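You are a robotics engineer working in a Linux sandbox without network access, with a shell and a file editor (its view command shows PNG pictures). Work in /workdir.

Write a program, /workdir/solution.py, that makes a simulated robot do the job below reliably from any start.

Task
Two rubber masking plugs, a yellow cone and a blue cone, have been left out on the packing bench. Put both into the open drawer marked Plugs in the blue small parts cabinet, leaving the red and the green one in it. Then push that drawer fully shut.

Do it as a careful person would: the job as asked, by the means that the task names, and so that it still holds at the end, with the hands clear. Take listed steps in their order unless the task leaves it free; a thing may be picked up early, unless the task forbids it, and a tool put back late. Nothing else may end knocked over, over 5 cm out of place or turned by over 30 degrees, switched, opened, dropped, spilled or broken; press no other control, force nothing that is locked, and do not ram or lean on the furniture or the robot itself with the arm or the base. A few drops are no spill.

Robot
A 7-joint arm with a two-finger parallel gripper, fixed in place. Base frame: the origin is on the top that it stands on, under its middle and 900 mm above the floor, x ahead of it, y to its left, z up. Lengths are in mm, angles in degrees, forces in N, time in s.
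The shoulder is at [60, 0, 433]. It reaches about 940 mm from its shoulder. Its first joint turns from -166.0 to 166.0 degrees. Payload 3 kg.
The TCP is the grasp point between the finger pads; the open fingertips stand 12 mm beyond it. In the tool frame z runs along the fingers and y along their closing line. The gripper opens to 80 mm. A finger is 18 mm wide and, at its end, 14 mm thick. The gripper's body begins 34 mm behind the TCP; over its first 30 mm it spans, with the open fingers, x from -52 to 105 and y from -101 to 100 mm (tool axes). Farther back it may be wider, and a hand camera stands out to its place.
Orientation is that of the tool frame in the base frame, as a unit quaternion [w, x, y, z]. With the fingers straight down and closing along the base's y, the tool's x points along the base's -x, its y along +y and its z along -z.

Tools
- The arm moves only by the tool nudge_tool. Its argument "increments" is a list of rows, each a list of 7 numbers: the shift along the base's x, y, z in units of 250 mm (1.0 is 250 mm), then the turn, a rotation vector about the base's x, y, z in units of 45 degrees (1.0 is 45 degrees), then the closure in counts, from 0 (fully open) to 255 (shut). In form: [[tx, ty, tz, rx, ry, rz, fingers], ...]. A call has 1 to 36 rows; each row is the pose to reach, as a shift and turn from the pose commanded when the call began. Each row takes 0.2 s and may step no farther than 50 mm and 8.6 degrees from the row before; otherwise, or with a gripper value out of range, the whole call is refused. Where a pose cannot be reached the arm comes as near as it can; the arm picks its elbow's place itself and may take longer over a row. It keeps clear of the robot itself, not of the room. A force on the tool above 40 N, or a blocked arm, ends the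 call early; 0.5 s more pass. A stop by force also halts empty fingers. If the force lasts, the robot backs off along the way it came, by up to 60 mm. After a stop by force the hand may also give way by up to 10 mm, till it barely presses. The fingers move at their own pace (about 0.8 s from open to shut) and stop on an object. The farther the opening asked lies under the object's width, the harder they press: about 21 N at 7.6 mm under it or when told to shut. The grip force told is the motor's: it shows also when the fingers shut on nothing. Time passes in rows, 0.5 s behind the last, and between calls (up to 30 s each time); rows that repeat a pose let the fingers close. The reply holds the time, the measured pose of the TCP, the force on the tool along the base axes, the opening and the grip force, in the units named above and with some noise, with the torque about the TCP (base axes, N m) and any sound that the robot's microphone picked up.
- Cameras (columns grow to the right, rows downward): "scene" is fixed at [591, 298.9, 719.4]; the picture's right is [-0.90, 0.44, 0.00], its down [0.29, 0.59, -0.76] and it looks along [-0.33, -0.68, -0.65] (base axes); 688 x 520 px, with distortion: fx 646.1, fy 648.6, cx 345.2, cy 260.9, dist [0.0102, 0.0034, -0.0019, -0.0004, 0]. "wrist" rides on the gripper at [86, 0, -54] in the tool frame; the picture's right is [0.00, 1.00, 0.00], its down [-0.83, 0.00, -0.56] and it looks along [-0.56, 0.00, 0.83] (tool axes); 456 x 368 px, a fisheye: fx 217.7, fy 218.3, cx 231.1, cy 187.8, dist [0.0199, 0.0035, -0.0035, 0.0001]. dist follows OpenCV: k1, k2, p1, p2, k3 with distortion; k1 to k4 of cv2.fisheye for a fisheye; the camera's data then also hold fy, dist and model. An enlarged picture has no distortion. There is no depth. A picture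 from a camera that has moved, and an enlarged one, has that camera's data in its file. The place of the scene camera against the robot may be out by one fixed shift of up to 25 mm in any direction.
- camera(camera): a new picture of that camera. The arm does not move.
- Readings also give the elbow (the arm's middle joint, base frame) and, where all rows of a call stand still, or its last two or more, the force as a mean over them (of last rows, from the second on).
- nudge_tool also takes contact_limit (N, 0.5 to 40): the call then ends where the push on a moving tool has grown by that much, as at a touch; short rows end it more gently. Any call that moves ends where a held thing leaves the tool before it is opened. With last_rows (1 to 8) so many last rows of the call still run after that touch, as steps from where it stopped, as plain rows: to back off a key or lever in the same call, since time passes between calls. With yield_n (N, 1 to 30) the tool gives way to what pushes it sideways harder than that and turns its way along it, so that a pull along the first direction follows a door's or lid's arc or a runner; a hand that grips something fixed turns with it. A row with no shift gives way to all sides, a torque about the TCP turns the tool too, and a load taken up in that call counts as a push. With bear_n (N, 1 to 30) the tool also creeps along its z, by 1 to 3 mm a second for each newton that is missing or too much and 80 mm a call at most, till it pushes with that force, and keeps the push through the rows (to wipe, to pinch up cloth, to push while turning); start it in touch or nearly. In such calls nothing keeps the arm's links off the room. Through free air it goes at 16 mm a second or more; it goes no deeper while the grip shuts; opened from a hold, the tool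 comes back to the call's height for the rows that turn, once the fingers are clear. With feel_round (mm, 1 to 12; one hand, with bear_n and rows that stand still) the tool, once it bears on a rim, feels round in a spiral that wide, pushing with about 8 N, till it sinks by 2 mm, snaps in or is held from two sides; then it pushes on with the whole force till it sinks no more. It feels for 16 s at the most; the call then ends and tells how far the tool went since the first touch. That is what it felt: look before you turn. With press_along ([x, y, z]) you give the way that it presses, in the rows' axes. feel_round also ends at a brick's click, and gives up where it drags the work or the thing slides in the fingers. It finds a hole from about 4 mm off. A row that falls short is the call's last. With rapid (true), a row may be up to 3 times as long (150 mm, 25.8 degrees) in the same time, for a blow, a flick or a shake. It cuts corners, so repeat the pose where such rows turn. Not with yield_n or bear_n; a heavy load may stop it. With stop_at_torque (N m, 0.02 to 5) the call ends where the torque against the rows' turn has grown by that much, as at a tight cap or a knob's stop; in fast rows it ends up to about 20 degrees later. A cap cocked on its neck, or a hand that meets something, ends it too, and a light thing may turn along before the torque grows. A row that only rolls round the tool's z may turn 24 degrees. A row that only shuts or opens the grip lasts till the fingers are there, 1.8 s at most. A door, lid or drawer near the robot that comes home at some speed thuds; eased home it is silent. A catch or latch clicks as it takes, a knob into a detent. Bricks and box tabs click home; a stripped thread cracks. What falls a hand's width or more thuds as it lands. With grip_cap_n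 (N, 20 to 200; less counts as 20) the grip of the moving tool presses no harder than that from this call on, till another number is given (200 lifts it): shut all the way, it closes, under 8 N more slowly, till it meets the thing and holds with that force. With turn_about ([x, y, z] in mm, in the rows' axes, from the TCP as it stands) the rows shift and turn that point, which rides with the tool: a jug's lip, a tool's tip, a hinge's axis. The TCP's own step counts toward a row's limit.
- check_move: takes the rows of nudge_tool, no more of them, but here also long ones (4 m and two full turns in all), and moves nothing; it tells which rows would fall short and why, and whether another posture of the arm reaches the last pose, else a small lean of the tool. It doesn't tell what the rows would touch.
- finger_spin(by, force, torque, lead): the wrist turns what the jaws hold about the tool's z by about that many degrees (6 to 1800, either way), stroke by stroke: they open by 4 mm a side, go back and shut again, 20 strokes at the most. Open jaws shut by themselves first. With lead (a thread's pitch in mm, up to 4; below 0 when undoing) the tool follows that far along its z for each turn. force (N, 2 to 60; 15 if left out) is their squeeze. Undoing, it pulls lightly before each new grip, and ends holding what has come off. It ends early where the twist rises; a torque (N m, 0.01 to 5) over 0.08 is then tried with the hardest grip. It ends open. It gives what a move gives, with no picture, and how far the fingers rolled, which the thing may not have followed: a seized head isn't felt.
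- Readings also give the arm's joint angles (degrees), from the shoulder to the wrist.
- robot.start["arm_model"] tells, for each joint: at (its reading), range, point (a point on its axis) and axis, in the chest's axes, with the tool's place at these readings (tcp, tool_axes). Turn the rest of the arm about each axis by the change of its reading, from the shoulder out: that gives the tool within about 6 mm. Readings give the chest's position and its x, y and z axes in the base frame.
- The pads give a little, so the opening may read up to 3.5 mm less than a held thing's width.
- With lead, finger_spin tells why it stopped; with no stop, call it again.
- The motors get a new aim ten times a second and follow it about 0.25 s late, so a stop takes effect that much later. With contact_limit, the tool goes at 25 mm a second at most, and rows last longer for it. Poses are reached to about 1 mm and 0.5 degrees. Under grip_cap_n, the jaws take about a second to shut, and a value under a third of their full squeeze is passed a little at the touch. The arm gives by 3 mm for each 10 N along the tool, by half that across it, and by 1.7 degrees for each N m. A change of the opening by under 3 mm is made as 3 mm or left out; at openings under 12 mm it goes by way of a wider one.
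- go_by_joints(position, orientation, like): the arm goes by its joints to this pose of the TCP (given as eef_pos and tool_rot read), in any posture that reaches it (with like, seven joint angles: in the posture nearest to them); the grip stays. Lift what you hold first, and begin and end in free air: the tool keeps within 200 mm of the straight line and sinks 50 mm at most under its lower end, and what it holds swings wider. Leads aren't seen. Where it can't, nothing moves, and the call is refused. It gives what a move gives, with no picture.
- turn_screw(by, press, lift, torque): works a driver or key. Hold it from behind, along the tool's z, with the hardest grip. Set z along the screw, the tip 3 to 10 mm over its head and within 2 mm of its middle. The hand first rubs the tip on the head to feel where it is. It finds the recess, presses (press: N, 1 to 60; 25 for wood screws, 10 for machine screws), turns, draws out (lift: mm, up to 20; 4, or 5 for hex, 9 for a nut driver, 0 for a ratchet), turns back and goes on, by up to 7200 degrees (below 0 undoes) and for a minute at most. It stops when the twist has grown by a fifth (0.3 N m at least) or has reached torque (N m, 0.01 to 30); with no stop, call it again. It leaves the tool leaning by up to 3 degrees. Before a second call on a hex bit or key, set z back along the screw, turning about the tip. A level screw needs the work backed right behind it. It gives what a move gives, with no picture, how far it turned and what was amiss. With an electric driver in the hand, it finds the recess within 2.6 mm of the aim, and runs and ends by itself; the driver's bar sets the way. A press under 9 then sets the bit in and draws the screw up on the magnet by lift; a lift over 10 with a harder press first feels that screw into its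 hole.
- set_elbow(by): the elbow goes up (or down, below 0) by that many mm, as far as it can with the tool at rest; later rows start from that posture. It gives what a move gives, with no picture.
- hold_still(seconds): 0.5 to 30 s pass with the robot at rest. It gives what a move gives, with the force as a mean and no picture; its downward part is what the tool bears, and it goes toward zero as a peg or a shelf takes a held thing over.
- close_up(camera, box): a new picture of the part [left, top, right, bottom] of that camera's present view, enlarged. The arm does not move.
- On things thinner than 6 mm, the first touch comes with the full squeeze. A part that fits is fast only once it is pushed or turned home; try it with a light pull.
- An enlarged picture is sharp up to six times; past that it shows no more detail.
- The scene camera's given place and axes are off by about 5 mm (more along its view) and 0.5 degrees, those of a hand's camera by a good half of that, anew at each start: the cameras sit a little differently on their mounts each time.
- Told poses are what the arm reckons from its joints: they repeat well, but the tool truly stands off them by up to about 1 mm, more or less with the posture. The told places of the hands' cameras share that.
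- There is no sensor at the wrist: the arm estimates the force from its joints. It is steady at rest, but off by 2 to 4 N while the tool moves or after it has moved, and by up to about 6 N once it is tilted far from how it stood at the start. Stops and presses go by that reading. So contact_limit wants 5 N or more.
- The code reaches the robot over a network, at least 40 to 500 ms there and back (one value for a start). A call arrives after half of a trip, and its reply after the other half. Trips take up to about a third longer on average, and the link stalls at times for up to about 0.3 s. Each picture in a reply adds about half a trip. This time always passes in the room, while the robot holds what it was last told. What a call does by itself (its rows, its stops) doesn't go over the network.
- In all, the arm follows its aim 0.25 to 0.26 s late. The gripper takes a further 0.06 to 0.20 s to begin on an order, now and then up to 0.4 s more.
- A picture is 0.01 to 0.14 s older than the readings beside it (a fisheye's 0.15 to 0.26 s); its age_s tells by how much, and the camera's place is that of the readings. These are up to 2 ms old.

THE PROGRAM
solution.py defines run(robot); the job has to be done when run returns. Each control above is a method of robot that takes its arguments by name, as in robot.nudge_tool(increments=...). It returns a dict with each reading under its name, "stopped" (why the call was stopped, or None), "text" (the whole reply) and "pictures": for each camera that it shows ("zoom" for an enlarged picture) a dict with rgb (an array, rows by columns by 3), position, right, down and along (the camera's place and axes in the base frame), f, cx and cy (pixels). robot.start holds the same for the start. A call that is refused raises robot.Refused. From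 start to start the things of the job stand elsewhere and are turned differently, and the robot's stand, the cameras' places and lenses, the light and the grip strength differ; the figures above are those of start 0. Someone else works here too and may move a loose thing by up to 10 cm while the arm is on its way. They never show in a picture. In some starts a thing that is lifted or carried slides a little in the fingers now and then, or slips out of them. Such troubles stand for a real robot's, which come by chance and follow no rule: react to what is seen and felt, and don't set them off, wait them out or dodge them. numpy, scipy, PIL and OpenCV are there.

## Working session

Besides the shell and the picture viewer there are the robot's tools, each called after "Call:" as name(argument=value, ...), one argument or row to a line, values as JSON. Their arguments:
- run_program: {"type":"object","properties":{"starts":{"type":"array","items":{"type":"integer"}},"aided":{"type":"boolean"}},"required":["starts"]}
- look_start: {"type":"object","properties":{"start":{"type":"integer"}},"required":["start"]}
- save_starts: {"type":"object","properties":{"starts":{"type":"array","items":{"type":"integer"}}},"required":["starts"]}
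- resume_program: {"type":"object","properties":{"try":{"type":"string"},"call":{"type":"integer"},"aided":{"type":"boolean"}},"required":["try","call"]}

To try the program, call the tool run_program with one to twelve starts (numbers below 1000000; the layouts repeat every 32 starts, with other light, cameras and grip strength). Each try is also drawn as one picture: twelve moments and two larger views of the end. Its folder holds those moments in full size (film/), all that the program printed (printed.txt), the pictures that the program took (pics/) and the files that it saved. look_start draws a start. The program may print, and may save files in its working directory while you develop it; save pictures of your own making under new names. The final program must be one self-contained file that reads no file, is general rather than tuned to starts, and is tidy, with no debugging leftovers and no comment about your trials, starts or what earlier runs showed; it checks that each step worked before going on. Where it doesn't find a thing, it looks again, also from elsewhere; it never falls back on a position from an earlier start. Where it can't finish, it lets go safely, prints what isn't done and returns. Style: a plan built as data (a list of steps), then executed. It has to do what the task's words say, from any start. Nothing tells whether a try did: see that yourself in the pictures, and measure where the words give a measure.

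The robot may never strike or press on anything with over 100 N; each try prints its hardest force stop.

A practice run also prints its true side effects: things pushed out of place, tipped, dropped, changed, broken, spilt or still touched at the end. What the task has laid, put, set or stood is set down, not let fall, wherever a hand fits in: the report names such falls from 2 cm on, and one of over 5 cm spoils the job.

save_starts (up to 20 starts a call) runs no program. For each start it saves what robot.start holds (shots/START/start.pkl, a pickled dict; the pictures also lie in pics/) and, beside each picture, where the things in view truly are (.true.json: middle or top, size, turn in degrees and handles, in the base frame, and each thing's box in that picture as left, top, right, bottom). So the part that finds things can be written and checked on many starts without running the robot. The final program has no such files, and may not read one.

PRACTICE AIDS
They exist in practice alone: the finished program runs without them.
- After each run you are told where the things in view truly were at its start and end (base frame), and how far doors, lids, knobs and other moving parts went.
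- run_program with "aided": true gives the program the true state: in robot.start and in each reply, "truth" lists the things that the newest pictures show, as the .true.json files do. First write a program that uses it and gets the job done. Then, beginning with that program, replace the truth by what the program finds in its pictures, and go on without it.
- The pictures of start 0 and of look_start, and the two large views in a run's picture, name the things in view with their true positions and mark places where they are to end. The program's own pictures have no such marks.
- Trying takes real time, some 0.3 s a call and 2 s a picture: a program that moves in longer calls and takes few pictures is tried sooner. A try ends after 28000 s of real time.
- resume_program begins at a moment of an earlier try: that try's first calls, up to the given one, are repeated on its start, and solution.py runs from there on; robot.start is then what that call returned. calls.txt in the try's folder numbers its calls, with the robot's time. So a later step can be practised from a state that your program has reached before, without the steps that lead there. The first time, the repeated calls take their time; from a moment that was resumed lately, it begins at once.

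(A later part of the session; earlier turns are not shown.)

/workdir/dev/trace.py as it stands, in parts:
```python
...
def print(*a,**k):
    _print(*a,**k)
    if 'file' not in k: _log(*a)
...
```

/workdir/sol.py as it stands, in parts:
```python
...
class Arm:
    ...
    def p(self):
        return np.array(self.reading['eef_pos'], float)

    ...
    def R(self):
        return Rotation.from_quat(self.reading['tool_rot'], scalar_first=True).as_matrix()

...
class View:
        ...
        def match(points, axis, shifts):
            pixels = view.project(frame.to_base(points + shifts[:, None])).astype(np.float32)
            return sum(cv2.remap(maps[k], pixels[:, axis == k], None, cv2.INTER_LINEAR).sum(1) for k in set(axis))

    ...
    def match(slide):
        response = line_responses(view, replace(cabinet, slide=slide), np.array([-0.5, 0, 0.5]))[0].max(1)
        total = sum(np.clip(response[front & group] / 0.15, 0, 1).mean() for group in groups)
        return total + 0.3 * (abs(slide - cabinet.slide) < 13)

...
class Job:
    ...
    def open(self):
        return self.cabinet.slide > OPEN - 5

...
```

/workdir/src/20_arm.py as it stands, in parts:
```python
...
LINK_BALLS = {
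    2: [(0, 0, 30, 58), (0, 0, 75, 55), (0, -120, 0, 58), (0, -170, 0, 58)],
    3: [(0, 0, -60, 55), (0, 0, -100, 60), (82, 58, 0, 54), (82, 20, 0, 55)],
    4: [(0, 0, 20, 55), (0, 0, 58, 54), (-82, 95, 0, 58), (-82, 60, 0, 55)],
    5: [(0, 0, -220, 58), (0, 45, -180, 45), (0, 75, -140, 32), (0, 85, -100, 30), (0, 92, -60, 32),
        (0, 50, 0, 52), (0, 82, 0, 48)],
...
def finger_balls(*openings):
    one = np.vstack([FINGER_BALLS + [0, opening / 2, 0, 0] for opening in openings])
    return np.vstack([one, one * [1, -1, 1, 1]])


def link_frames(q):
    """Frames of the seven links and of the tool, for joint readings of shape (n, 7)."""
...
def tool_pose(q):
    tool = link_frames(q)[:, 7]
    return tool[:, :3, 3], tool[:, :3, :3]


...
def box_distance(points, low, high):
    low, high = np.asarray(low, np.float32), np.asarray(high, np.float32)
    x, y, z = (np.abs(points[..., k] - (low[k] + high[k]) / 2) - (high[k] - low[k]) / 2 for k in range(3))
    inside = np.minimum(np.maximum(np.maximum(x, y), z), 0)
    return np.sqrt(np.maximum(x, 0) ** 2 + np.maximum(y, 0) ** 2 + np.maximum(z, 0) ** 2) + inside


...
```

Call:
run_program(
  starts=[35,14,15,16,17,18,20],
)

```text
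start 35: the program ran to its end; ended at 891 s after 301 calls; force stops 0; side effects: none; picture: runs/022_start35/film.png
truly, at the start (base frame, mm): masking cone middle [155.0, 106.0, 13.0], turned -20.0 degrees; parts plugs top [245.0, 413.0, 21.0], turned -90.0 degrees; masking cone middle [76.0, 293.0, 13.0], turned 0.0 degrees; plugs parts drawer middle [211.0, 413.0, 40.0], slid to 130.0 (shut 0.0, open 152.0); packing paper wad middle [-35.0, 432.0, 21.0]; shipping carton middle [10.0, 710.0, 50.0], turned -90.0 degrees; size four parts drawer middle [341.0, 576.0, 298.0], slid to 0.0 (shut 0.0, open 152.0); circlips parts drawer middle [341.0, 576.0, 212.0], slid to 0.0 (shut 0.0, open 152.0); size five parts drawer middle [341.0, 413.0, 298.0], slid to 0.0 (shut 0.0, open 152.0); masking cone middle [204.0, 416.0, 34.0], turned -90.0 degrees; rivets parts drawer middle [341.0, 413.0, 212.0], slid to 0.0 (shut 0.0, open 152.0); lamps parts drawer middle [341.0, 576.0, 126.0], slid to 0.0 (shut 0.0, open 152.0); size three parts drawer middle [341.0, 739.0, 298.0], slid to 0.0 (shut 0.0, open 152.0); washers parts drawer middle [341.0, 739.0, 212.0], slid to 0.0 (shut 0.0, open 152.0); clips parts drawer middle [341.0, 413.0, 126.0], slid to 0.0 (shut 0.0, open 152.0); sample box middle [-20.0, 279.0, 22.0], turned -100.0 degrees
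truly, at the end (base frame, mm): masking cone middle [155.0, 106.0, 13.0], turned -20.0 degrees; masking cone middle [241.0, 380.0, 34.0], turned -45.0 degrees; plugs parts drawer middle [273.0, 413.0, 40.0], slid to 68.4 (shut 0.0, open 152.0); masking cone middle [266.0, 416.0, 34.0], turned -90.0 degrees; clips parts drawer middle [341.0, 413.0, 126.0], slid to 0.0 (shut 0.0, open 152.0); sample box middle [-20.0, 279.0, 22.0], turned -100.0 degrees; packing paper wad middle [-35.0, 432.0, 21.0]; shims parts drawer middle [341.0, 250.0, 40.0], slid to -0.0 (shut 0.0, open 152.0); ties parts drawer middle [341.0, 250.0, 126.0], slid to 0.0 (shut 0.0, open 152.0); rivets parts drawer middle [341.0, 413.0, 212.0], slid to 0.0 (shut 0.0, open 152.0); pins parts drawer middle [341.0, 250.0, 212.0], slid to -0.0 (shut 0.0, open 152.0); caps parts drawer middle [341.0, 576.0, 40.0], slid to 0.0 (shut 0.0, open 152.0); lamps parts drawer middle [341.0, 576.0, 126.0], slid to 0.0 (shut 0.0, open 152.0); size five parts drawer middle [341.0, 413.0, 298.0], slid to 0.0 (shut 0.0, open 152.0); circlips parts drawer middle [341.0, 576.0, 212.0], slid to 0.0 (shut 0.0, open 152.0); size six parts drawer middle [341.0, 250.0, 298.0], slid to -0.0 (shut 0.0, open 152.0)
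truly, parts that move: plugs parts drawer slides from 0 (shut) to 152 (open) mm: 130 at the start, 68.4 to 130 on the way, 68.4 at the end; size four parts drawer slides from 0 (shut) to 152 (open) mm: 0 at the start, 0 to 0 on the way, 0 at the end; circlips parts drawer slides from 0 (shut) to 152 (open) mm: 0 at the start, 0 to 0 on the way, 0 at the end; size five parts drawer slides from 0 (shut) to 152 (open) mm: 0 at the start, 0 to 0 on the way, 0 at the end; rivets parts drawer slides from 0 (shut) to 152 (open) mm: 0 at the start, 0 to 0 on the way, 0 at the end; lamps parts drawer slides from 0 (shut) to 152 (open) mm: 0 at the start, 0 to 0 on the way, 0 at the end; size three parts drawer slides from 0 (shut) to 152 (open) mm: 0 at the start, 0 to 0 on the way, 0 at the end; washers parts drawer slides from 0 (shut) to 152 (open) mm: 0 at the start, 0 to 0 on the way, 0 at the end
done: find the cabinet and the plugs
done: put the blue plug into the drawer
done: make room beside it
  setback: it found no way there; nothing moved
  setback: the hand has no room to take the yellow plug
  setback: it found no way there; nothing moved
  setback: the hand met something on its way to the yellow plug
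  setback: it found no way there; nothing moved
  setback: it found no way there; nothing moved
  setback: the hand has no room to take the yellow plug
  setback: it found no way there; nothing moved
  setback: the hand has no room to take the yellow plug
  setback: it found no way there; nothing moved
  setback: the hand has no room to take the yellow plug
  setback: the hand met something on its way to the yellow plug
  setback: it found no way there; nothing moved
not done (it found no way there; nothing moved): put the yellow plug into the drawer; see that the plugs are in the drawer; push the drawer shut

start 14: the program ran to its end; ended at 183 s after 90 calls; force stops 0; side effects: none; picture: runs/022_start14/film.png
truly, at the start (base frame, mm): masking cone middle [225.0, -184.0, 13.0], turned -170.0 degrees; parts plugs top [513.0, -245.0, 21.0], turned 180.0 degrees; masking cone middle [374.0, -110.0, 13.0], turned -155.0 degrees; plugs parts drawer middle [513.0, -211.0, 40.0], slid to 130.0 (shut 0.0, open 152.0); packing paper wad middle [532.0, 35.0, 21.0]; sample box middle [289.0, 20.0, 22.0], turned 170.0 degrees
truly, at the end (base frame, mm): plugs parts drawer middle [513.0, -341.0, 40.0], slid to -0.0 (shut 0.0, open 152.0); packing paper wad middle [532.0, 35.0, 21.0]; rivets parts drawer middle [513.0, -341.0, 212.0], slid to 0.0 (shut 0.0, open 152.0); clips parts drawer middle [513.0, -341.0, 126.0], slid to 0.0 (shut 0.0, open 152.0); sample box middle [289.0, 20.0, 22.0], turned 170.0 degrees; size five parts drawer middle [513.0, -341.0, 298.0], slid to 0.0 (shut 0.0, open 152.0); pins parts drawer middle [350.0, -341.0, 212.0], slid to 0.0 (shut 0.0, open 152.0); ties parts drawer middle [350.0, -341.0, 126.0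], slid to 0.0 (shut 0.0, open 152.0); size six parts drawer middle [350.0, -341.0, 298.0], slid to 0.0 (shut 0.0, open 152.0); circlips parts drawer middle [676.0, -341.0, 212.0], slid to 0.0 (shut 0.0, open 152.0); lamps parts drawer middle [676.0, -341.0, 126.0], slid to 0.0 (shut 0.0, open 152.0); shims parts drawer middle [350.0, -341.0, 40.0], slid to 0.0 (shut 0.0, open 152.0); size four parts drawer middle [676.0, -341.0, 298.0], slid to 0.0 (shut 0.0, open 152.0); caps parts drawer middle [676.0, -341.0, 40.0], slid to -0.0 (shut 0.0, open 152.0); shipping carton middle [810.0, -10.0, 50.0], turned 180.0 degrees; steel shim middle [352.0, -416.0, 22.0], turned -172.0 degrees
truly, parts that move: plugs parts drawer slides from 0 (shut) to 152 (open) mm: 130 at the start, -0 to 130.1 on the way, -0 at the end; size five parts drawer slides from 0 (shut) to 152 (open) mm: 0 at the start, 0 to 0 on the way, 0 at the end; size six parts drawer slides from 0 (shut) to 152 (open) mm: 0 at the start, 0 to 0 on the way, 0 at the end; rivets parts drawer slides from 0 (shut) to 152 (open) mm: 0 at the start, 0 to 0 on the way, 0 at the end; pins parts drawer slides from 0 (shut) to 152 (open) mm: 0 at the start, 0 to 0 on the way, 0 at the end; size four parts drawer slides from 0 (shut) to 152 (open) mm: 0 at the start, 0 to 0 on the way, 0 at the end; size eight parts drawer slides from 0 (shut) to 152 (open) mm: 0 at the start, 0 to 0 on the way, 0 at the end; clips parts drawer slides from 0 (shut) to 152 (open) mm: 0 at the start, 0 to 0 on the way, 0 at the end
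done: find the cabinet and the plugs
done: put the blue plug into the drawer
done: make room beside it
done: put the yellow plug into the drawer
done: see that the plugs are in the drawer
done: push the drawer shut

start 15: the program ran to its end; ended at 163 s after 79 calls; force stops 0; side effects: none; picture: runs/022_start15/film.png
truly, at the start (base frame, mm): masking cone middle [243.0, -268.0, 13.0], turned -96.0 degrees; parts plugs top [119.0, -465.0, 21.0], turned 135.0 degrees; masking cone middle [227.0, -325.0, 13.0], turned -98.0 degrees; plugs parts drawer middle [143.0, -441.0, 40.0], slid to 130.0 (shut 0.0, open 152.0); size five parts drawer middle [51.0, -533.0, 298.0], slid to 0.0 (shut 0.0, open 152.0); size six parts drawer middle [-65.0, -418.0, 298.0], slid to 0.0 (shut 0.0, open 152.0); rivets parts drawer middle [51.0, -533.0, 212.0], slid to 0.0 (shut 0.0, open 152.0); pins parts drawer middle [-65.0, -418.0, 212.0], slid to 0.0 (shut 0.0, open 152.0); size four parts drawer middle [166.0, -649.0, 298.0], slid to 0.0 (shut 0.0, open 152.0); clips parts drawer middle [51.0, -533.0, 126.0], slid to 0.0 (shut 0.0, open 152.0); circlips parts drawer middle [166.0, -649.0, 212.0], slid to 0.0 (shut 0.0, open 152.0); ties parts drawer middle [-65.0, -418.0, 126.0], slid to 0.0 (shut 0.0, open 152.0); size eight parts drawer middle [-180.0, -303.0, 298.0], slid to 0.0 (shut 0.0, open 152.0); masking cone middle [149.0, -438.0, 34.0], turned 135.0 degrees; lamps parts drawer middle [166.0, -649.0, 126.0], slid to 0.0 (shut 0.0, open 152.0); masking cone middle [89.0, -493.0, 34.0], turned 132.0 degrees
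truly, at the end (base frame, mm): plugs parts drawer middle [51.0, -533.0, 40.0], slid to -0.0 (shut 0.0, open 152.0); packing paper wad middle [331.0, -281.0, 21.0]; clips parts drawer middle [51.0, -533.0, 126.0], slid to 0.0 (shut 0.0, open 152.0); sample box middle [216.0, -109.0, 22.0], turned 125.0 degrees; size five parts drawer middle [51.0, -533.0, 298.0], slid to 0.0 (shut 0.0, open 152.0); pins parts drawer middle [-65.0, -418.0, 212.0], slid to 0.0 (shut 0.0, open 152.0); ties parts drawer middle [-65.0, -418.0, 126.0], slid to 0.0 (shut 0.0, open 152.0); size six parts drawer middle [-65.0, -418.0, 298.0], slid to 0.0 (shut 0.0, open 152.0); circlips parts drawer middle [166.0, -649.0, 212.0], slid to 0.0 (shut 0.0, open 152.0); lamps parts drawer middle [166.0, -649.0, 126.0], slid to 0.0 (shut 0.0, open 152.0); shims parts drawer middle [-65.0, -418.0, 40.0], slid to -0.0 (shut 0.0, open 152.0); size four parts drawer middle [166.0, -649.0, 298.0], slid to 0.0 (shut 0.0, open 152.0); caps parts drawer middle [166.0, -649.0, 40.0], slid to -0.0 (shut 0.0, open 152.0); shipping carton middle [495.0, -509.0, 50.0], turned 135.0 degrees; steel shim middle [-116.0, -472.0, 22.0], turned 143.0 degrees; springs parts drawer middle [-180.0, -303.0, 212.0], slid to 0.0 (shut 0.0, open 152.0)
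truly, parts that move: plugs parts drawer slides from 0 (shut) to 152 (open) mm: 130 at the start, -0 to 130 on the way, -0 at the end; size five parts drawer slides from 0 (shut) to 152 (open) mm: 0 at the start, 0 to 0 on the way, 0 at the end; size six parts drawer slides from 0 (shut) to 152 (open) mm: 0 at the start, 0 to 0 on the way, 0 at the end; rivets parts drawer slides from 0 (shut) to 152 (open) mm: 0 at the start, 0 to 0 on the way, 0 at the end; pins parts drawer slides from 0 (shut) to 152 (open) mm: 0 at the start, 0 to 0 on the way, 0 at the end; size four parts drawer slides from 0 (shut) to 152 (open) mm: 0 at the start, 0 to 0 on the way, 0 at the end; clips parts drawer slides from 0 (shut) to 152 (open) mm: 0 at the start, 0 to 0 on the way, 0 at the end; circlips parts drawer slides from 0 (shut) to 152 (open) mm: 0 at the start, 0 to 0 on the way, 0 at the end
done: find the cabinet and the plugs
done: put the blue plug into the drawer
done: make room beside it
done: put the yellow plug into the drawer
done: see that the plugs are in the drawer
done: push the drawer shut

start 16: the program ran to its end; ended at 207 s after 103 calls; force stops 0; side effects: none; picture: runs/022_start16/film.png
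truly, at the start (base frame, mm): masking cone middle [319.0, -42.0, 13.0], turned 136.0 degrees; parts plugs top [563.0, -195.0, 21.0], turned 180.0 degrees; masking cone middle [368.0, -126.0, 13.0], turned 170.0 degrees; plugs parts drawer middle [563.0, -161.0, 40.0], slid to 130.0 (shut 0.0, open 152.0); packing paper wad middle [582.0, 85.0, 21.0]; size six parts drawer middle [400.0, -291.0, 298.0], slid to 0.0 (shut 0.0, open 152.0); size five parts drawer middle [563.0, -291.0, 298.0], slid to 0.0 (shut 0.0, open 152.0); sample box middle [298.0, 70.0, 22.0], turned 170.0 degrees; pins parts drawer middle [400.0, -291.0, 212.0], slid to 0.0 (shut 0.0, open 152.0); rivets parts drawer middle [563.0, -291.0, 212.0], slid to 0.0 (shut 0.0, open 152.0)
truly, at the end (base frame, mm): plugs parts drawer middle [563.0, -291.0, 40.0], slid to -0.0 (shut 0.0, open 152.0); packing paper wad middle [582.0, 85.0, 21.0]; rivets parts drawer middle [563.0, -291.0, 212.0], slid to 0.0 (shut 0.0, open 152.0); clips parts drawer middle [563.0, -291.0, 126.0], slid to 0.0 (shut 0.0, open 152.0); size five parts drawer middle [563.0, -291.0, 298.0], slid to 0.0 (shut 0.0, open 152.0); pins parts drawer middle [400.0, -291.0, 212.0], slid to 0.0 (shut 0.0, open 152.0); sample box middle [298.0, 70.0, 22.0], turned 170.0 degrees; ties parts drawer middle [400.0, -291.0, 126.0], slid to 0.0 (shut 0.0, open 152.0); size six parts drawer middle [400.0, -291.0, 298.0], slid to 0.0 (shut 0.0, open 152.0); circlips parts drawer middle [726.0, -291.0, 212.0], slid to 0.0 (shut 0.0, open 152.0); lamps parts drawer middle [726.0, -291.0, 126.0], slid to 0.0 (shut 0.0, open 152.0); shims parts drawer middle [400.0, -291.0, 40.0], slid to 0.0 (shut 0.0, open 152.0); size four parts drawer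 middle [726.0, -291.0, 298.0], slid to 0.0 (shut 0.0, open 152.0); caps parts drawer middle [726.0, -291.0, 40.0], slid to 0.0 (shut 0.0, open 152.0); shipping carton middle [860.0, 40.0, 50.0], turned 180.0 degrees; steel shim middle [402.0, -366.0, 22.0], turned -172.0 degrees
truly, parts that move: plugs parts drawer slides from 0 (shut) to 152 (open) mm: 130 at the start, -0 to 130 on the way, -0 at the end; size six parts drawer slides from 0 (shut) to 152 (open) mm: 0 at the start, 0 to 0 on the way, 0 at the end; size five parts drawer slides from 0 (shut) to 152 (open) mm: 0 at the start, 0 to 0 on the way, 0 at the end; pins parts drawer slides from 0 (shut) to 152 (open) mm: 0 at the start, 0 to 0 on the way, 0 at the end; rivets parts drawer slides from 0 (shut) to 152 (open) mm: 0 at the start, 0 to 0 on the way, 0 at the end; size four parts drawer slides from 0 (shut) to 152 (open) mm: 0 at the start, 0 to 0 on the way, 0 at the end; clips parts drawer slides from 0 (shut) to 152 (open) mm: 0 at the start, 0 to 0 on the way, 0 at the end; size eight parts drawer slides from 0 (shut) to 152 (open) mm: 0 at the start, 0 to 0 on the way, 0 at the end
done: find the cabinet and the plugs
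  setback: a move was stopped (the held thing left the tool; the commanded pose is now the measured one)
done: put the blue plug into the drawer
done: make room beside it
done: put the yellow plug into the drawer
done: see that the plugs are in the drawer
done: push the drawer shut

start 17: the program ran to its end; ended at 172 s after 81 calls; force stops 0; side effects: none; picture: runs/022_start17/film.png
truly, at the start (base frame, mm): masking cone middle [148.0, -317.0, 13.0], turned 93.0 degrees; parts plugs top [225.0, -571.0, 21.0], turned 135.0 degrees; masking cone middle [199.0, -423.0, 13.0], turned 77.0 degrees; plugs parts drawer middle [249.0, -547.0, 40.0], slid to 130.0 (shut 0.0, open 152.0); size five parts drawer middle [157.0, -639.0, 298.0], slid to 0.0 (shut 0.0, open 152.0); pins parts drawer middle [42.0, -524.0, 212.0], slid to 0.0 (shut 0.0, open 152.0); packing paper wad middle [437.0, -387.0, 21.0]; rivets parts drawer middle [157.0, -639.0, 212.0], slid to 0.0 (shut 0.0, open 152.0); sample box middle [255.0, -226.0, 22.0], turned 125.0 degrees; masking cone middle [256.0, -544.0, 34.0], turned 135.0 degrees; ties parts drawer middle [42.0, -524.0, 126.0], slid to 0.0 (shut 0.0, open 152.0); clips parts drawer middle [157.0, -639.0, 126.0], slid to 0.0 (shut 0.0, open 152.0); size eight parts drawer middle [-74.0, -409.0, 298.0], slid to 0.0 (shut 0.0, open 152.0); small hex bolt middle [106.0, -693.0, 283.0], turned 146.0 degrees; size four parts drawer middle [272.0, -755.0, 298.0], slid to 0.0 (shut 0.0, open 152.0); masking cone middle [196.0, -599.0, 34.0], turned 132.0 degrees
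truly, at the end (base frame, mm): plugs parts drawer middle [157.0, -639.0, 40.0], slid to -0.0 (shut 0.0, open 152.0); packing paper wad middle [437.0, -387.0, 21.0]; rivets parts drawer middle [157.0, -639.0, 212.0], slid to 0.0 (shut 0.0, open 152.0); clips parts drawer middle [157.0, -639.0, 126.0], slid to 0.0 (shut 0.0, open 152.0); sample box middle [255.0, -226.0, 22.0], turned 125.0 degrees; size five parts drawer middle [157.0, -639.0, 298.0], slid to 0.0 (shut 0.0, open 152.0); ties parts drawer middle [42.0, -524.0, 126.0], slid to 0.0 (shut 0.0, open 152.0); size six parts drawer middle [42.0, -524.0, 298.0], slid to 0.0 (shut 0.0, open 152.0); circlips parts drawer middle [272.0, -755.0, 212.0], slid to 0.0 (shut 0.0, open 152.0); lamps parts drawer middle [272.0, -755.0, 126.0], slid to 0.0 (shut 0.0, open 152.0); shims parts drawer middle [42.0, -524.0, 40.0], slid to -0.0 (shut 0.0, open 152.0); size four parts drawer middle [272.0, -755.0, 298.0], slid to 0.0 (shut 0.0, open 152.0); small hex bolt middle [106.0, -693.0, 283.0], turned 146.0 degrees; caps parts drawer middle [272.0, -755.0, 40.0], slid to 0.0 (shut 0.0, open 152.0); shipping carton middle [601.0, -615.0, 50.0], turned 135.0 degrees; steel shim middle [-10.0, -579.0, 22.0], turned 143.0 degrees
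truly, parts that move: plugs parts drawer slides from 0 (shut) to 152 (open) mm: 130 at the start, -0 to 130 on the way, -0 at the end; size five parts drawer slides from 0 (shut) to 152 (open) mm: 0 at the start, 0 to 0 on the way, 0 at the end; pins parts drawer slides from 0 (shut) to 152 (open) mm: 0 at the start, 0 to 0 on the way, 0 at the end; rivets parts drawer slides from 0 (shut) to 152 (open) mm: 0 at the start, 0 to 0 on the way, 0 at the end; ties parts drawer slides from 0 (shut) to 152 (open) mm: 0 at the start, 0 to 0 on the way, 0 at the end; clips parts drawer slides from 0 (shut) to 152 (open) mm: 0 at the start, 0 to 0 on the way, 0 at the end; size eight parts drawer slides from 0 (shut) to 152 (open) mm: 0 at the start, 0 to 0 on the way, 0 at the end; size four parts drawer slides from 0 (shut) to 152 (open) mm: 0 at the start, 0 to 0 on the way, 0 at the end
done: find the cabinet and the plugs
done: put the blue plug into the drawer
done: make room beside it
done: put the yellow plug into the drawer
done: see that the plugs are in the drawer
done: push the drawer shut

start 18: the program ran to its end; ended at 167 s after 78 calls; force stops 0; side effects: none; picture: runs/022_start18/film.png
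truly, at the start (base frame, mm): masking cone middle [347.0, -42.0, 13.0], turned -42.0 degrees; parts plugs top [513.0, -245.0, 21.0], turned 180.0 degrees; masking cone middle [402.0, -84.0, 13.0], turned -126.0 degrees; plugs parts drawer middle [513.0, -211.0, 40.0], slid to 130.0 (shut 0.0, open 152.0); packing paper wad middle [532.0, 35.0, 21.0]; sample box middle [330.0, 73.0, 22.0], turned 170.0 degrees
truly, at the end (base frame, mm): plugs parts drawer middle [513.0, -341.0, 40.0], slid to -0.0 (shut 0.0, open 152.0); packing paper wad middle [532.0, 35.0, 21.0]; rivets parts drawer middle [513.0, -341.0, 212.0], slid to 0.0 (shut 0.0, open 152.0); sample box middle [330.0, 73.0, 22.0], turned 170.0 degrees; clips parts drawer middle [513.0, -341.0, 126.0], slid to 0.0 (shut 0.0, open 152.0); size five parts drawer middle [513.0, -341.0, 298.0], slid to 0.0 (shut 0.0, open 152.0); pins parts drawer middle [350.0, -341.0, 212.0], slid to 0.0 (shut 0.0, open 152.0); ties parts drawer middle [350.0, -341.0, 126.0], slid to 0.0 (shut 0.0, open 152.0); size six parts drawer middle [350.0, -341.0, 298.0], slid to 0.0 (shut 0.0, open 152.0); circlips parts drawer middle [676.0, -341.0, 212.0], slid to 0.0 (shut 0.0, open 152.0); lamps parts drawer middle [676.0, -341.0, 126.0], slid to 0.0 (shut 0.0, open 152.0); shims parts drawer middle [350.0, -341.0, 40.0], slid to 0.0 (shut 0.0, open 152.0); size four parts drawer middle [676.0, -341.0, 298.0], slid to 0.0 (shut 0.0, open 152.0); caps parts drawer middle [676.0, -341.0, 40.0], slid to 0.0 (shut 0.0, open 152.0); shipping carton middle [810.0, -10.0, 50.0], turned 180.0 degrees; steel shim middle [352.0, -416.0, 22.0], turned -172.0 degrees
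truly, parts that move: plugs parts drawer slides from 0 (shut) to 152 (open) mm: 130 at the start, -0 to 130 on the way, -0 at the end; size five parts drawer slides from 0 (shut) to 152 (open) mm: 0 at the start, 0 to 0 on the way, 0 at the end; size six parts drawer slides from 0 (shut) to 152 (open) mm: 0 at the start, 0 to 0 on the way, 0 at the end; rivets parts drawer slides from 0 (shut) to 152 (open) mm: 0 at the start, 0 to 0 on the way, 0 at the end; size four parts drawer slides from 0 (shut) to 152 (open) mm: 0 at the start, 0 to 0 on the way, 0 at the end; pins parts drawer slides from 0 (shut) to 152 (open) mm: 0 at the start, 0 to 0 on the way, 0 at the end; circlips parts drawer slides from 0 (shut) to 152 (open) mm: 0 at the start, 0 to 0 on the way, 0 at the end; clips parts drawer slides from 0 (shut) to 152 (open) mm: 0 at the start, 0 to 0 on the way, 0 at the end
done: find the cabinet and the plugs
done: put the blue plug into the drawer
done: make room beside it
done: put the yellow plug into the drawer
done: see that the plugs are in the drawer
done: push the drawer shut

start 20: the program ran to its end; ended at 171 s after 82 calls; force stops 0; side effects: none; picture: runs/022_start20/film.png
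truly, at the start (base frame, mm): masking cone middle [178.0, -280.0, 13.0], turned -175.0 degrees; parts plugs top [225.0, -571.0, 21.0], turned 135.0 degrees; masking cone middle [184.0, -399.0, 13.0], turned -80.0 degrees; plugs parts drawer middle [249.0, -548.0, 40.0], slid to 130.0 (shut 0.0, open 152.0); size six parts drawer middle [41.0, -524.0, 298.0], slid to 0.0 (shut 0.0, open 152.0); hex bolt middle [45.0, -521.0, 283.0], turned 121.0 degrees; size eight parts drawer middle [-74.0, -409.0, 298.0], slid to 0.0 (shut 0.0, open 152.0); pins parts drawer middle [41.0, -524.0, 212.0], slid to 0.0 (shut 0.0, open 152.0); size five parts drawer middle [157.0, -639.0, 298.0], slid to 0.0 (shut 0.0, open 152.0); springs parts drawer middle [-74.0, -409.0, 212.0], slid to 0.0 (shut 0.0, open 152.0); rivets parts drawer middle [157.0, -639.0, 212.0], slid to 0.0 (shut 0.0, open 152.0); ties parts drawer middle [41.0, -524.0, 126.0], slid to 0.0 (shut 0.0, open 152.0); tips parts drawer middle [-74.0, -409.0, 126.0], slid to 0.0 (shut 0.0, open 152.0); clips parts drawer middle [157.0, -639.0, 126.0], slid to 0.0 (shut 0.0, open 152.0); seals parts drawer middle [-189.0, -294.0, 212.0], slid to 0.0 (shut 0.0, open 152.0); sample box middle [240.0, -211.0, 22.0], turned 125.0 degrees
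truly, at the end (base frame, mm): plugs parts drawer middle [157.0, -639.0, 40.0], slid to -0.0 (shut 0.0, open 152.0); packing paper wad middle [437.0, -387.0, 21.0]; rivets parts drawer middle [157.0, -639.0, 212.0], slid to 0.0 (shut 0.0, open 152.0); clips parts drawer middle [157.0, -639.0, 126.0], slid to 0.0 (shut 0.0, open 152.0); size five parts drawer middle [157.0, -639.0, 298.0], slid to 0.0 (shut 0.0, open 152.0); sample box middle [240.0, -211.0, 22.0], turned 125.0 degrees; pins parts drawer middle [41.0, -524.0, 212.0], slid to 0.0 (shut 0.0, open 152.0); ties parts drawer middle [41.0, -524.0, 126.0], slid to 0.0 (shut 0.0, open 152.0); size six parts drawer middle [41.0, -524.0, 298.0], slid to 0.0 (shut 0.0, open 152.0); circlips parts drawer middle [272.0, -755.0, 212.0], slid to 0.0 (shut 0.0, open 152.0); lamps parts drawer middle [272.0, -755.0, 126.0], slid to 0.0 (shut 0.0, open 152.0); shims parts drawer middle [41.0, -524.0, 40.0], slid to 0.0 (shut 0.0, open 152.0); size four parts drawer middle [272.0, -755.0, 298.0], slid to 0.0 (shut 0.0, open 152.0); caps parts drawer middle [272.0, -755.0, 40.0], slid to 0.0 (shut 0.0, open 152.0); shipping carton middle [601.0, -615.0, 50.0], turned 135.0 degrees; steel shim middle [-10.0, -578.0, 22.0], turned 143.0 degrees
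truly, parts that move: plugs parts drawer slides from 0 (shut) to 152 (open) mm: 130 at the start, -0 to 130 on the way, -0 at the end; size six parts drawer slides from 0 (shut) to 152 (open) mm: 0 at the start, 0 to 0 on the way, 0 at the end; size eight parts drawer slides from 0 (shut) to 152 (open) mm: 0 at the start, 0 to 0 on the way, 0 at the end; pins parts drawer slides from 0 (shut) to 152 (open) mm: 0 at the start, 0 to 0 on the way, 0 at the end; size five parts drawer slides from 0 (shut) to 152 (open) mm: 0 at the start, 0 to 0 on the way, 0 at the end; springs parts drawer slides from 0 (shut) to 152 (open) mm: 0 at the start, 0 to 0 on the way, 0 at the end; rivets parts drawer slides from 0 (shut) to 152 (open) mm: 0 at the start, 0 to 0 on the way, 0 at the end; ties parts drawer slides from 0 (shut) to 152 (open) mm: 0 at the start, 0 to 0 on the way, 0 at the end
done: find the cabinet and the plugs
done: put the blue plug into the drawer
done: make room beside it
done: put the yellow plug into the drawer
done: see that the plugs are in the drawer
done: push the drawer shut
```

```bash
cd /workdir; sed -n '/make room/,$p' runs/022_start35/log.txt | grep -v "  see\|fit_cab\|measure_sl\|find_clut\|  check" | sed -E 's/ +/ /g; s/it found no way.*/noway/; s/, approached as far as the arm can//' | cut -c1-150 | head -64
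```

```text
done: make room beside it
plan_grasp NONE 15s
plan_grasp gap -2.9 m -33 [-307. 118.7 32.3] ypr [ 88. -18. 17.] s 66 n 2/33 q [119. 23. -26. 170. 98. 2. -13.] 10s
plan_slide gap 6.7 m 12 [ -0. 185.6 49.5] ypr [-75. -52. 0.] s 131 n 1/6 q [106. 29. -3. 141. -83. 51. -13.] 1s
 48 nudge [ -0.1 194. 113.4] w 0.0 F [1.4, -1.0, 1.3] [108 29 -5 141 -83 50 -13] 
 49 nudge [ 0. 186.5 49.2] w 0.0 F [0.4, -0.5, 2.6] [106 40 -5 135 -88 49 -7] 
 50 nudge [ -0.2 113.6 49.9] w 0.0 F [-4.6, -1.8, -0.1] [102 40 -11 136 -98 44 -5] 
 51 nudge [ -0.2 184.8 49. ] w 0.0 F [1.9, 0.4, 0.1] [107 40 -6 135 -88 48 -7] 
 52 nudge [ 0.1 194.1 113.3] w 0.0 F [0.7, 0.5, -0.7] [107 29 -4 141 -83 51 -13] 
 55 nudge [-19.6 200.4 190.2] w 80.0 F [-1.7, 1.3, -1.5] [ 89 6 -1 157 0 17 88] 
plan_grasp NONE 30s
plan_grasp gap -2.9 m -34 [-306.7 119.9 32.2] ypr [ 88. -18. 17.] s 69 n 2/33 q [148. 5. -68. 168. 134. -4. -60.] 6s
71 go_by_joints REFUSED noway
 72 nudge [-174.4 150.4 181.4] w 80.0 F [-2.0, 0.5, 1.9] [110 0 -17 166 132 -3 -82] 
73 go_by_joints REFUSED noway
 74 nudge [-192.4 129.4 176.7] w 80.0 F [0.1, 3.0, -1.6] [106 2 -20 166 139 -4 -83] 
75 go_by_joints REFUSED noway
 76 nudge [-204.5 115.9 174.6] w 80.0 F [-1.2, 1.5, 0.4] [106 4 -24 165 144 -4 -84] 
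77 go_by_joints REFUSED noway
 78 nudge [-213.7 106.4 174.3] w 80.0 F [-0.8, 2.7, 0.1] [111 4 -33 164 149 -5 -88] 
79 go_by_joints REFUSED noway
 setback: noway
plan_grasp NONE 18s
plan_grasp NONE 19s
 setback: the hand has no room to take the yellow plug
plan_grasp gap -3.1 m -36 [-307.4 118. 31.4] ypr [ 90. -18. 17.] s 130 n 2/40 q [157. 44. -68. 154. 60. 55. 18.] 18s
plan_grasp NONE 18s
plan_slide gap 3.1 m -7 [-0. 85.1 42. ] ypr [90. 15. -0.] s 69 n 2/7 q [153. 57. -54. 140. 80. 30. 32.] 0s
104 go_by_joints REFUSED noway
 105 nudge [ -3.9 180.6 141.7] w 80.0 F [-0.5, 0.1, 1.0] [124 23 -26 148 82 9 -46] 
106 go_by_joints REFUSED noway
 107 nudge [-17.5 161.4 103.4] w 80.0 F [-2.8, 1.1, 2.1] [122 30 -24 146 75 9 -18] 
108 go_by_joints REFUSED noway
 109 nudge [-28.3 142.4 81.4] w 80.0 F [-2.1, 1.3, 1.6] [122 35 -26 145 66 10 5] 
110 go_by_joints REFUSED noway
 111 nudge [-36.1 125.6 71.4] w 80.0 F [-0.5, 1.0, 1.0] [121 38 -26 145 60 9 21] 
112 go_by_joints REFUSED noway
 setback: noway
plan_grasp NONE 22s
plan_grasp gap -3.5 m -37 [-308.2 118.7 31.7] ypr [ 89. -18. 17.] s 69 n 2/28 q [108. 23. -18. 168. 102. -1. -14.] 9s
 127 nudge [-252.9 91.2 115.6] w 35.8 F [0.1, 2.5, 0.5] [106 23 -16 168 102 -2 -14] 
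 129 nudge [-285.1 102.4 88.6] w 35.8 F [0.9, 1.1, 1.3] [ 54 30 17 159 120 -11 -50] stopped in row 6: the arm was blocked (forearm on something outsid
 setback: the hand met something on its way to the yellow plug
 130 nudge [-252.1 91.1 115.6] w 35.8 F [-1.1, 1.2, 0.2] [ 91 24 -6 161 124 -8 -42] 
 135 nudge [-19.8 200.2 189.7] w 80.0 F [-0.9, -0.1, 0.7] [ 88 6 1 157 0 17 87] 
plan_grasp gap -3.3 m -36 [-307.1 118.4 31.4] ypr [ 89. -18. 17.] s 130 n 2/30 q [ 98. 13. -13. 170. 111. -3. -36.] 6s
plan_grasp gap -3.2 m -34 [-307. 119.1 32. ] ypr [ 88. -18. 17.] s 69 n 2/41 q [157. 38. -66. 158. 66. 42. 28.] 12s
plan_slide gap 3.1 m -7 [-0. 84.9 42. ] ypr [90. 15. -0.] s 69 n 2/7 q [153. 57. -54. 140. 80. 30. 32.] 0s
147 go_by_joints REFUSED noway
 148 nudge [ 4.2 171.6 142.5] w 80.0 F [-0.6, 1.0, 1.4] [129 24 -32 149 59 9 -17] 
149 go_by_joints REFUSED noway
 150 nudge [-13.4 149.9 110. ] w 80.0 F [-0.7, 2.5, 1.8] [123 29 -28 148 51 8 10] 
151 go_by_joints REFUSED noway
 152 nudge [-29.2 129.5 88.6] w 80.0 F [-0.4, 0.5, 1.8] [123 34 -30 147 47 10 26] 
153 go_by_joints REFUSED noway
 154 nudge [-38.4 113.9 79.5] w 80.0 F [-0.4, 0.3, 1.0] [123 36 -31 147 40 11 41] 
155 go_by_joints REFUSED noway
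 setback: noway
plan_grasp NONE 9s
plan_grasp gap -3.3 m -37 [-307.1 118.2 31.6] ypr [ 89. -18. 17.] s 69 n 2/39 q [157. 43. -67. 154. 59. 52. 36.] 12s
166 go_by_joints REFUSED noway
 167 nudge [-135.6 190.7 117. ] w 80.0 F [-0.3, 2.2, 1.7] [122 24 -34 152 30 47 13] 
168 go_by_joints REFUSED noway
 169 nudge [-152.4 171. 109.7] w 80.0 F [-0.2, 1.1, 0.0] [123 26 -37 153 32 45 27] 
```

```bash
cd /workdir; cat > t_st.py <<'EOF'
import re,numpy as np,sol as S,glob
np.set_printoptions(precision=0,suppress=True,linewidth=200)
B=np.vstack([S.HAND_BALLS,S.finger_balls(36)])
for r in ('017_start3','019_start3','022_start35'):
    for l in open(f'runs/{r}/log.txt'):
        m=re.match(r' (\d+) nudge \[(.*?)\] w (\S+) F \[.*?\] \[(.*?)\](.*)',l)
        if not m: continue
        loc=np.array(m.group(2).split(),float);q=np.array(m.group(4).split(),float)
        if loc[0]>-270 or loc[2]<50: continue
        F=S.link_frames(q)[0];p,R=S.tool_pose(q);P=p[0]+B[:,:3]@R[0].T
        col=np.linalg.norm(P-np.clip(P,*S.COLUMN_AXIS),axis=-1)-97-B[:,3];k=col.argmin()
        pts=np.concatenate([F[k_-1,None,:3,3]+np.array(b)[:,:3]@F[k_-1,:3,:3].T for k_,b in S.LINK_BALLS.items()]);rad=np.concatenate([np.array(b)[:,3] for b in S.LINK_BALLS.values()])
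        c2=(np.linalg.norm(pts-np.clip(pts,*S.COLUMN_AXIS),axis=-1)-97-rad)[12:]
        print(r,m.group(1),loc,q,'col %.1f'%col[k],B[k,:3],'L1',(P[k]-F[0,:3,3])@F[0,:3,:3],'wrist %.0f'%c2.min(),'plate %.1f'%(S.box_distance(P,*S.PLATE)-B[:,3]).min(),m.group(5).strip()[:40])
EOF
python t_st.py | cut -c1-190; grep -m2 "blocked" runs/022_start35/log.txt | cut -c1-250
```

```text
017_start3 74 [-299.  108.   71.] [ 73.  30.   0. 166.  94.   5. -20.] col 8.2 [ 13. -96. -51.] L1 [  60.  -88. -290.] wrist 47 plate 10.2 
017_start3 76 [-300.  110.   70.] [ 72.  30.   1. 166.  91.   5. -18.] col 10.3 [ 13. -96. -51.] L1 [  66.  -86. -292.] wrist 47 plate 8.1 
017_start3 97 [-298.  106.   72.] [ 86.  30.  -9. 166.  98.   9. -21.] col 10.2 [ 13. -96. -51.] L1 [  43. -100. -288.] wrist 48 plate 9.9 
017_start3 99 [-299.  106.   71.] [ 86.  30.  -9. 166.  99.   9. -22.] col 9.5 [ 13. -96. -51.] L1 [  42. -100. -288.] wrist 48 plate 9.6 
017_start3 121 [-312.  102.   68.] [103.  35. -19. 166.  99.  14. -17.] col 9.9 [ 13. -96. -63.] L1 [   9. -111. -277.] wrist 40 plate 6.5 
017_start3 145 [-297.  100.   70.] [ 88.  33.  -6. 165.  97.   2. -16.] col 12.7 [ 13. -96. -63.] L1 [  46. -105. -272.] wrist 46 plate 9.9 
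019_start3 86 [-293.  108.   74.] [ 85.  29.  -8. 166.  99.   8. -21.] col 9.8 [ 13. -96. -51.] L1 [  48.  -98. -287.] wrist 51 plate 11.5 89.0, 224.1, 668.8]
019_start3 93 [-294.  105.   74.] [ 85.  29.  -8. 166.  98.   8. -21.] col 12.0 [ 13. -96. -51.] L1 [  49. -100. -287.] wrist 51 plate 10.8 
019_start3 94 [-299.  105.   70.] [ 85.  31.  -8. 165. 100.   8. -23.] col 12.2 [ 13. -96. -63.] L1 [  49. -102. -280.] wrist 52 plate 11.0 
019_start3 96 [-298.  109.   66.] [ 85.  32.  -8. 165. 102.  10. -26.] col 6.6 [ 13. -96. -63.] L1 [  42.  -98. -284.] wrist 50 plate 2.5 93.0, 232.9, 658.9]
019_start3 125 [-284.  107.   89.] [105.  26. -22. 170.  88.  14.  -4.] col 3.6 [ 13. -96. -39.] L1 [  19. -102. -281.] wrist 36 plate 7.8 35.0, 210.0, 682.0]
019_start3 132 [-284.  103.   89.] [105.  27. -23. 169.  88.  14.  -4.] col 10.4 [ 13. -96. -39.] L1 [  21. -109. -283.] wrist 41 plate 14.8 
019_start3 133 [-300.  103.   77.] [101.  31. -22. 168.  96.  17. -17.] col 8.6 [ 13. -96. -51.] L1 [   8. -108. -283.] wrist 38 plate 12.7 
019_start3 135 [-301.  105.   72.] [101.  32. -22. 167.  98.  18. -18.] col 8.8 [ 13. -96. -51.] L1 [  11. -107. -289.] wrist 43 plate 12.8 44.0, 234.0, 660.1]
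019_start3 142 [-301.  103.   71.] [101.  32. -22. 167.  97.  18. -18.] col 10.6 [ 13. -96. -51.] L1 [  11. -109. -289.] wrist 43 plate 12.2 
019_start3 143 [-300.  105.   72.] [ 52.  33.  16. 162. 108.  -7. -41.] col 9.7 [ 13. -96. -51.] L1 [  87.  -66. -287.] wrist 61 plate 7.6 stopped in row 1: the arm was blocked; t
019_start3 163 [-306.  105.   75.] [ 63.  32.  10. 163. 107.  -5. -35.] col 7.9 [ 13. -96. -51.] L1 [  74.  -78. -284.] wrist 59 plate 6.3 
019_start3 187 [-290.  104.   65.] [ 88.  32. -11. 164. 104.  11. -28.] col 15.4 [ 13. -96. -63.] L1 [  45. -106. -287.] wrist 57 plate 9.1 
022_start35 129 [-285.  102.   89.] [ 54.  30.  17. 159. 120. -11. -50.] col 16.7 [ 13. -96. -39.] L1 [ 102.  -58. -283.] wrist 73 plate 16.0 stopped in row 6: the arm was blocked (f
022_start35 257 [-298.  104.   75.] [ 68.  30.   5. 163. 109.  -1. -38.] col 15.3 [ 13. -96. -51.] L1 [  75.  -87. -286.] wrist 63 plate 9.5 
022_start35 259 [-300.  108.   62.] [ 64.  34.   8. 162. 105.  -1. -34.] col 8.5 [ 13. -96. -63.] L1 [  76.  -76. -287.] wrist 61 plate 2.7 57.0, 224.8, 649.0]
022_start35 261 [-300.  106.   61.] [ 63.  34.   8. 162. 104.  -2. -33.] col 11.3 [ 13. -96. -63.] L1 [  78.  -79. -285.] wrist 63 plate 9.8 
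022_start35 273 [-301.  108.   58.] [ 57.  36.  12. 159. 112.  -4. -44.] col 11.3 [ 13. -96. -63.] L1 [  88.  -66. -291.] wrist 64 plate 4.2 stopped in row 18: the arm was blocked; 
022_start35 275 [-300.  107.   58.] [ 56.  36.  12. 159. 111.  -4. -43.] col 12.8 [ 13. -96. -63.] L1 [  89.  -66. -292.] wrist 66 plate 9.0 
 129 nudge [-285.1  102.4   88.6] w 35.8 F [0.9, 1.1, 1.3] [ 54  30  17 159 120 -11 -50] stopped in row 6: the arm was blocked (forearm on something outside); the commanded pose i  
 273 nudge [-301.4  107.7   57.7] w 36.5 F [-0.5, 0.7, -0.7] [ 57  36  12 159 112  -4 -44] stopped in row 18: the arm was blocked; the commanded pose is now the measured one  
```

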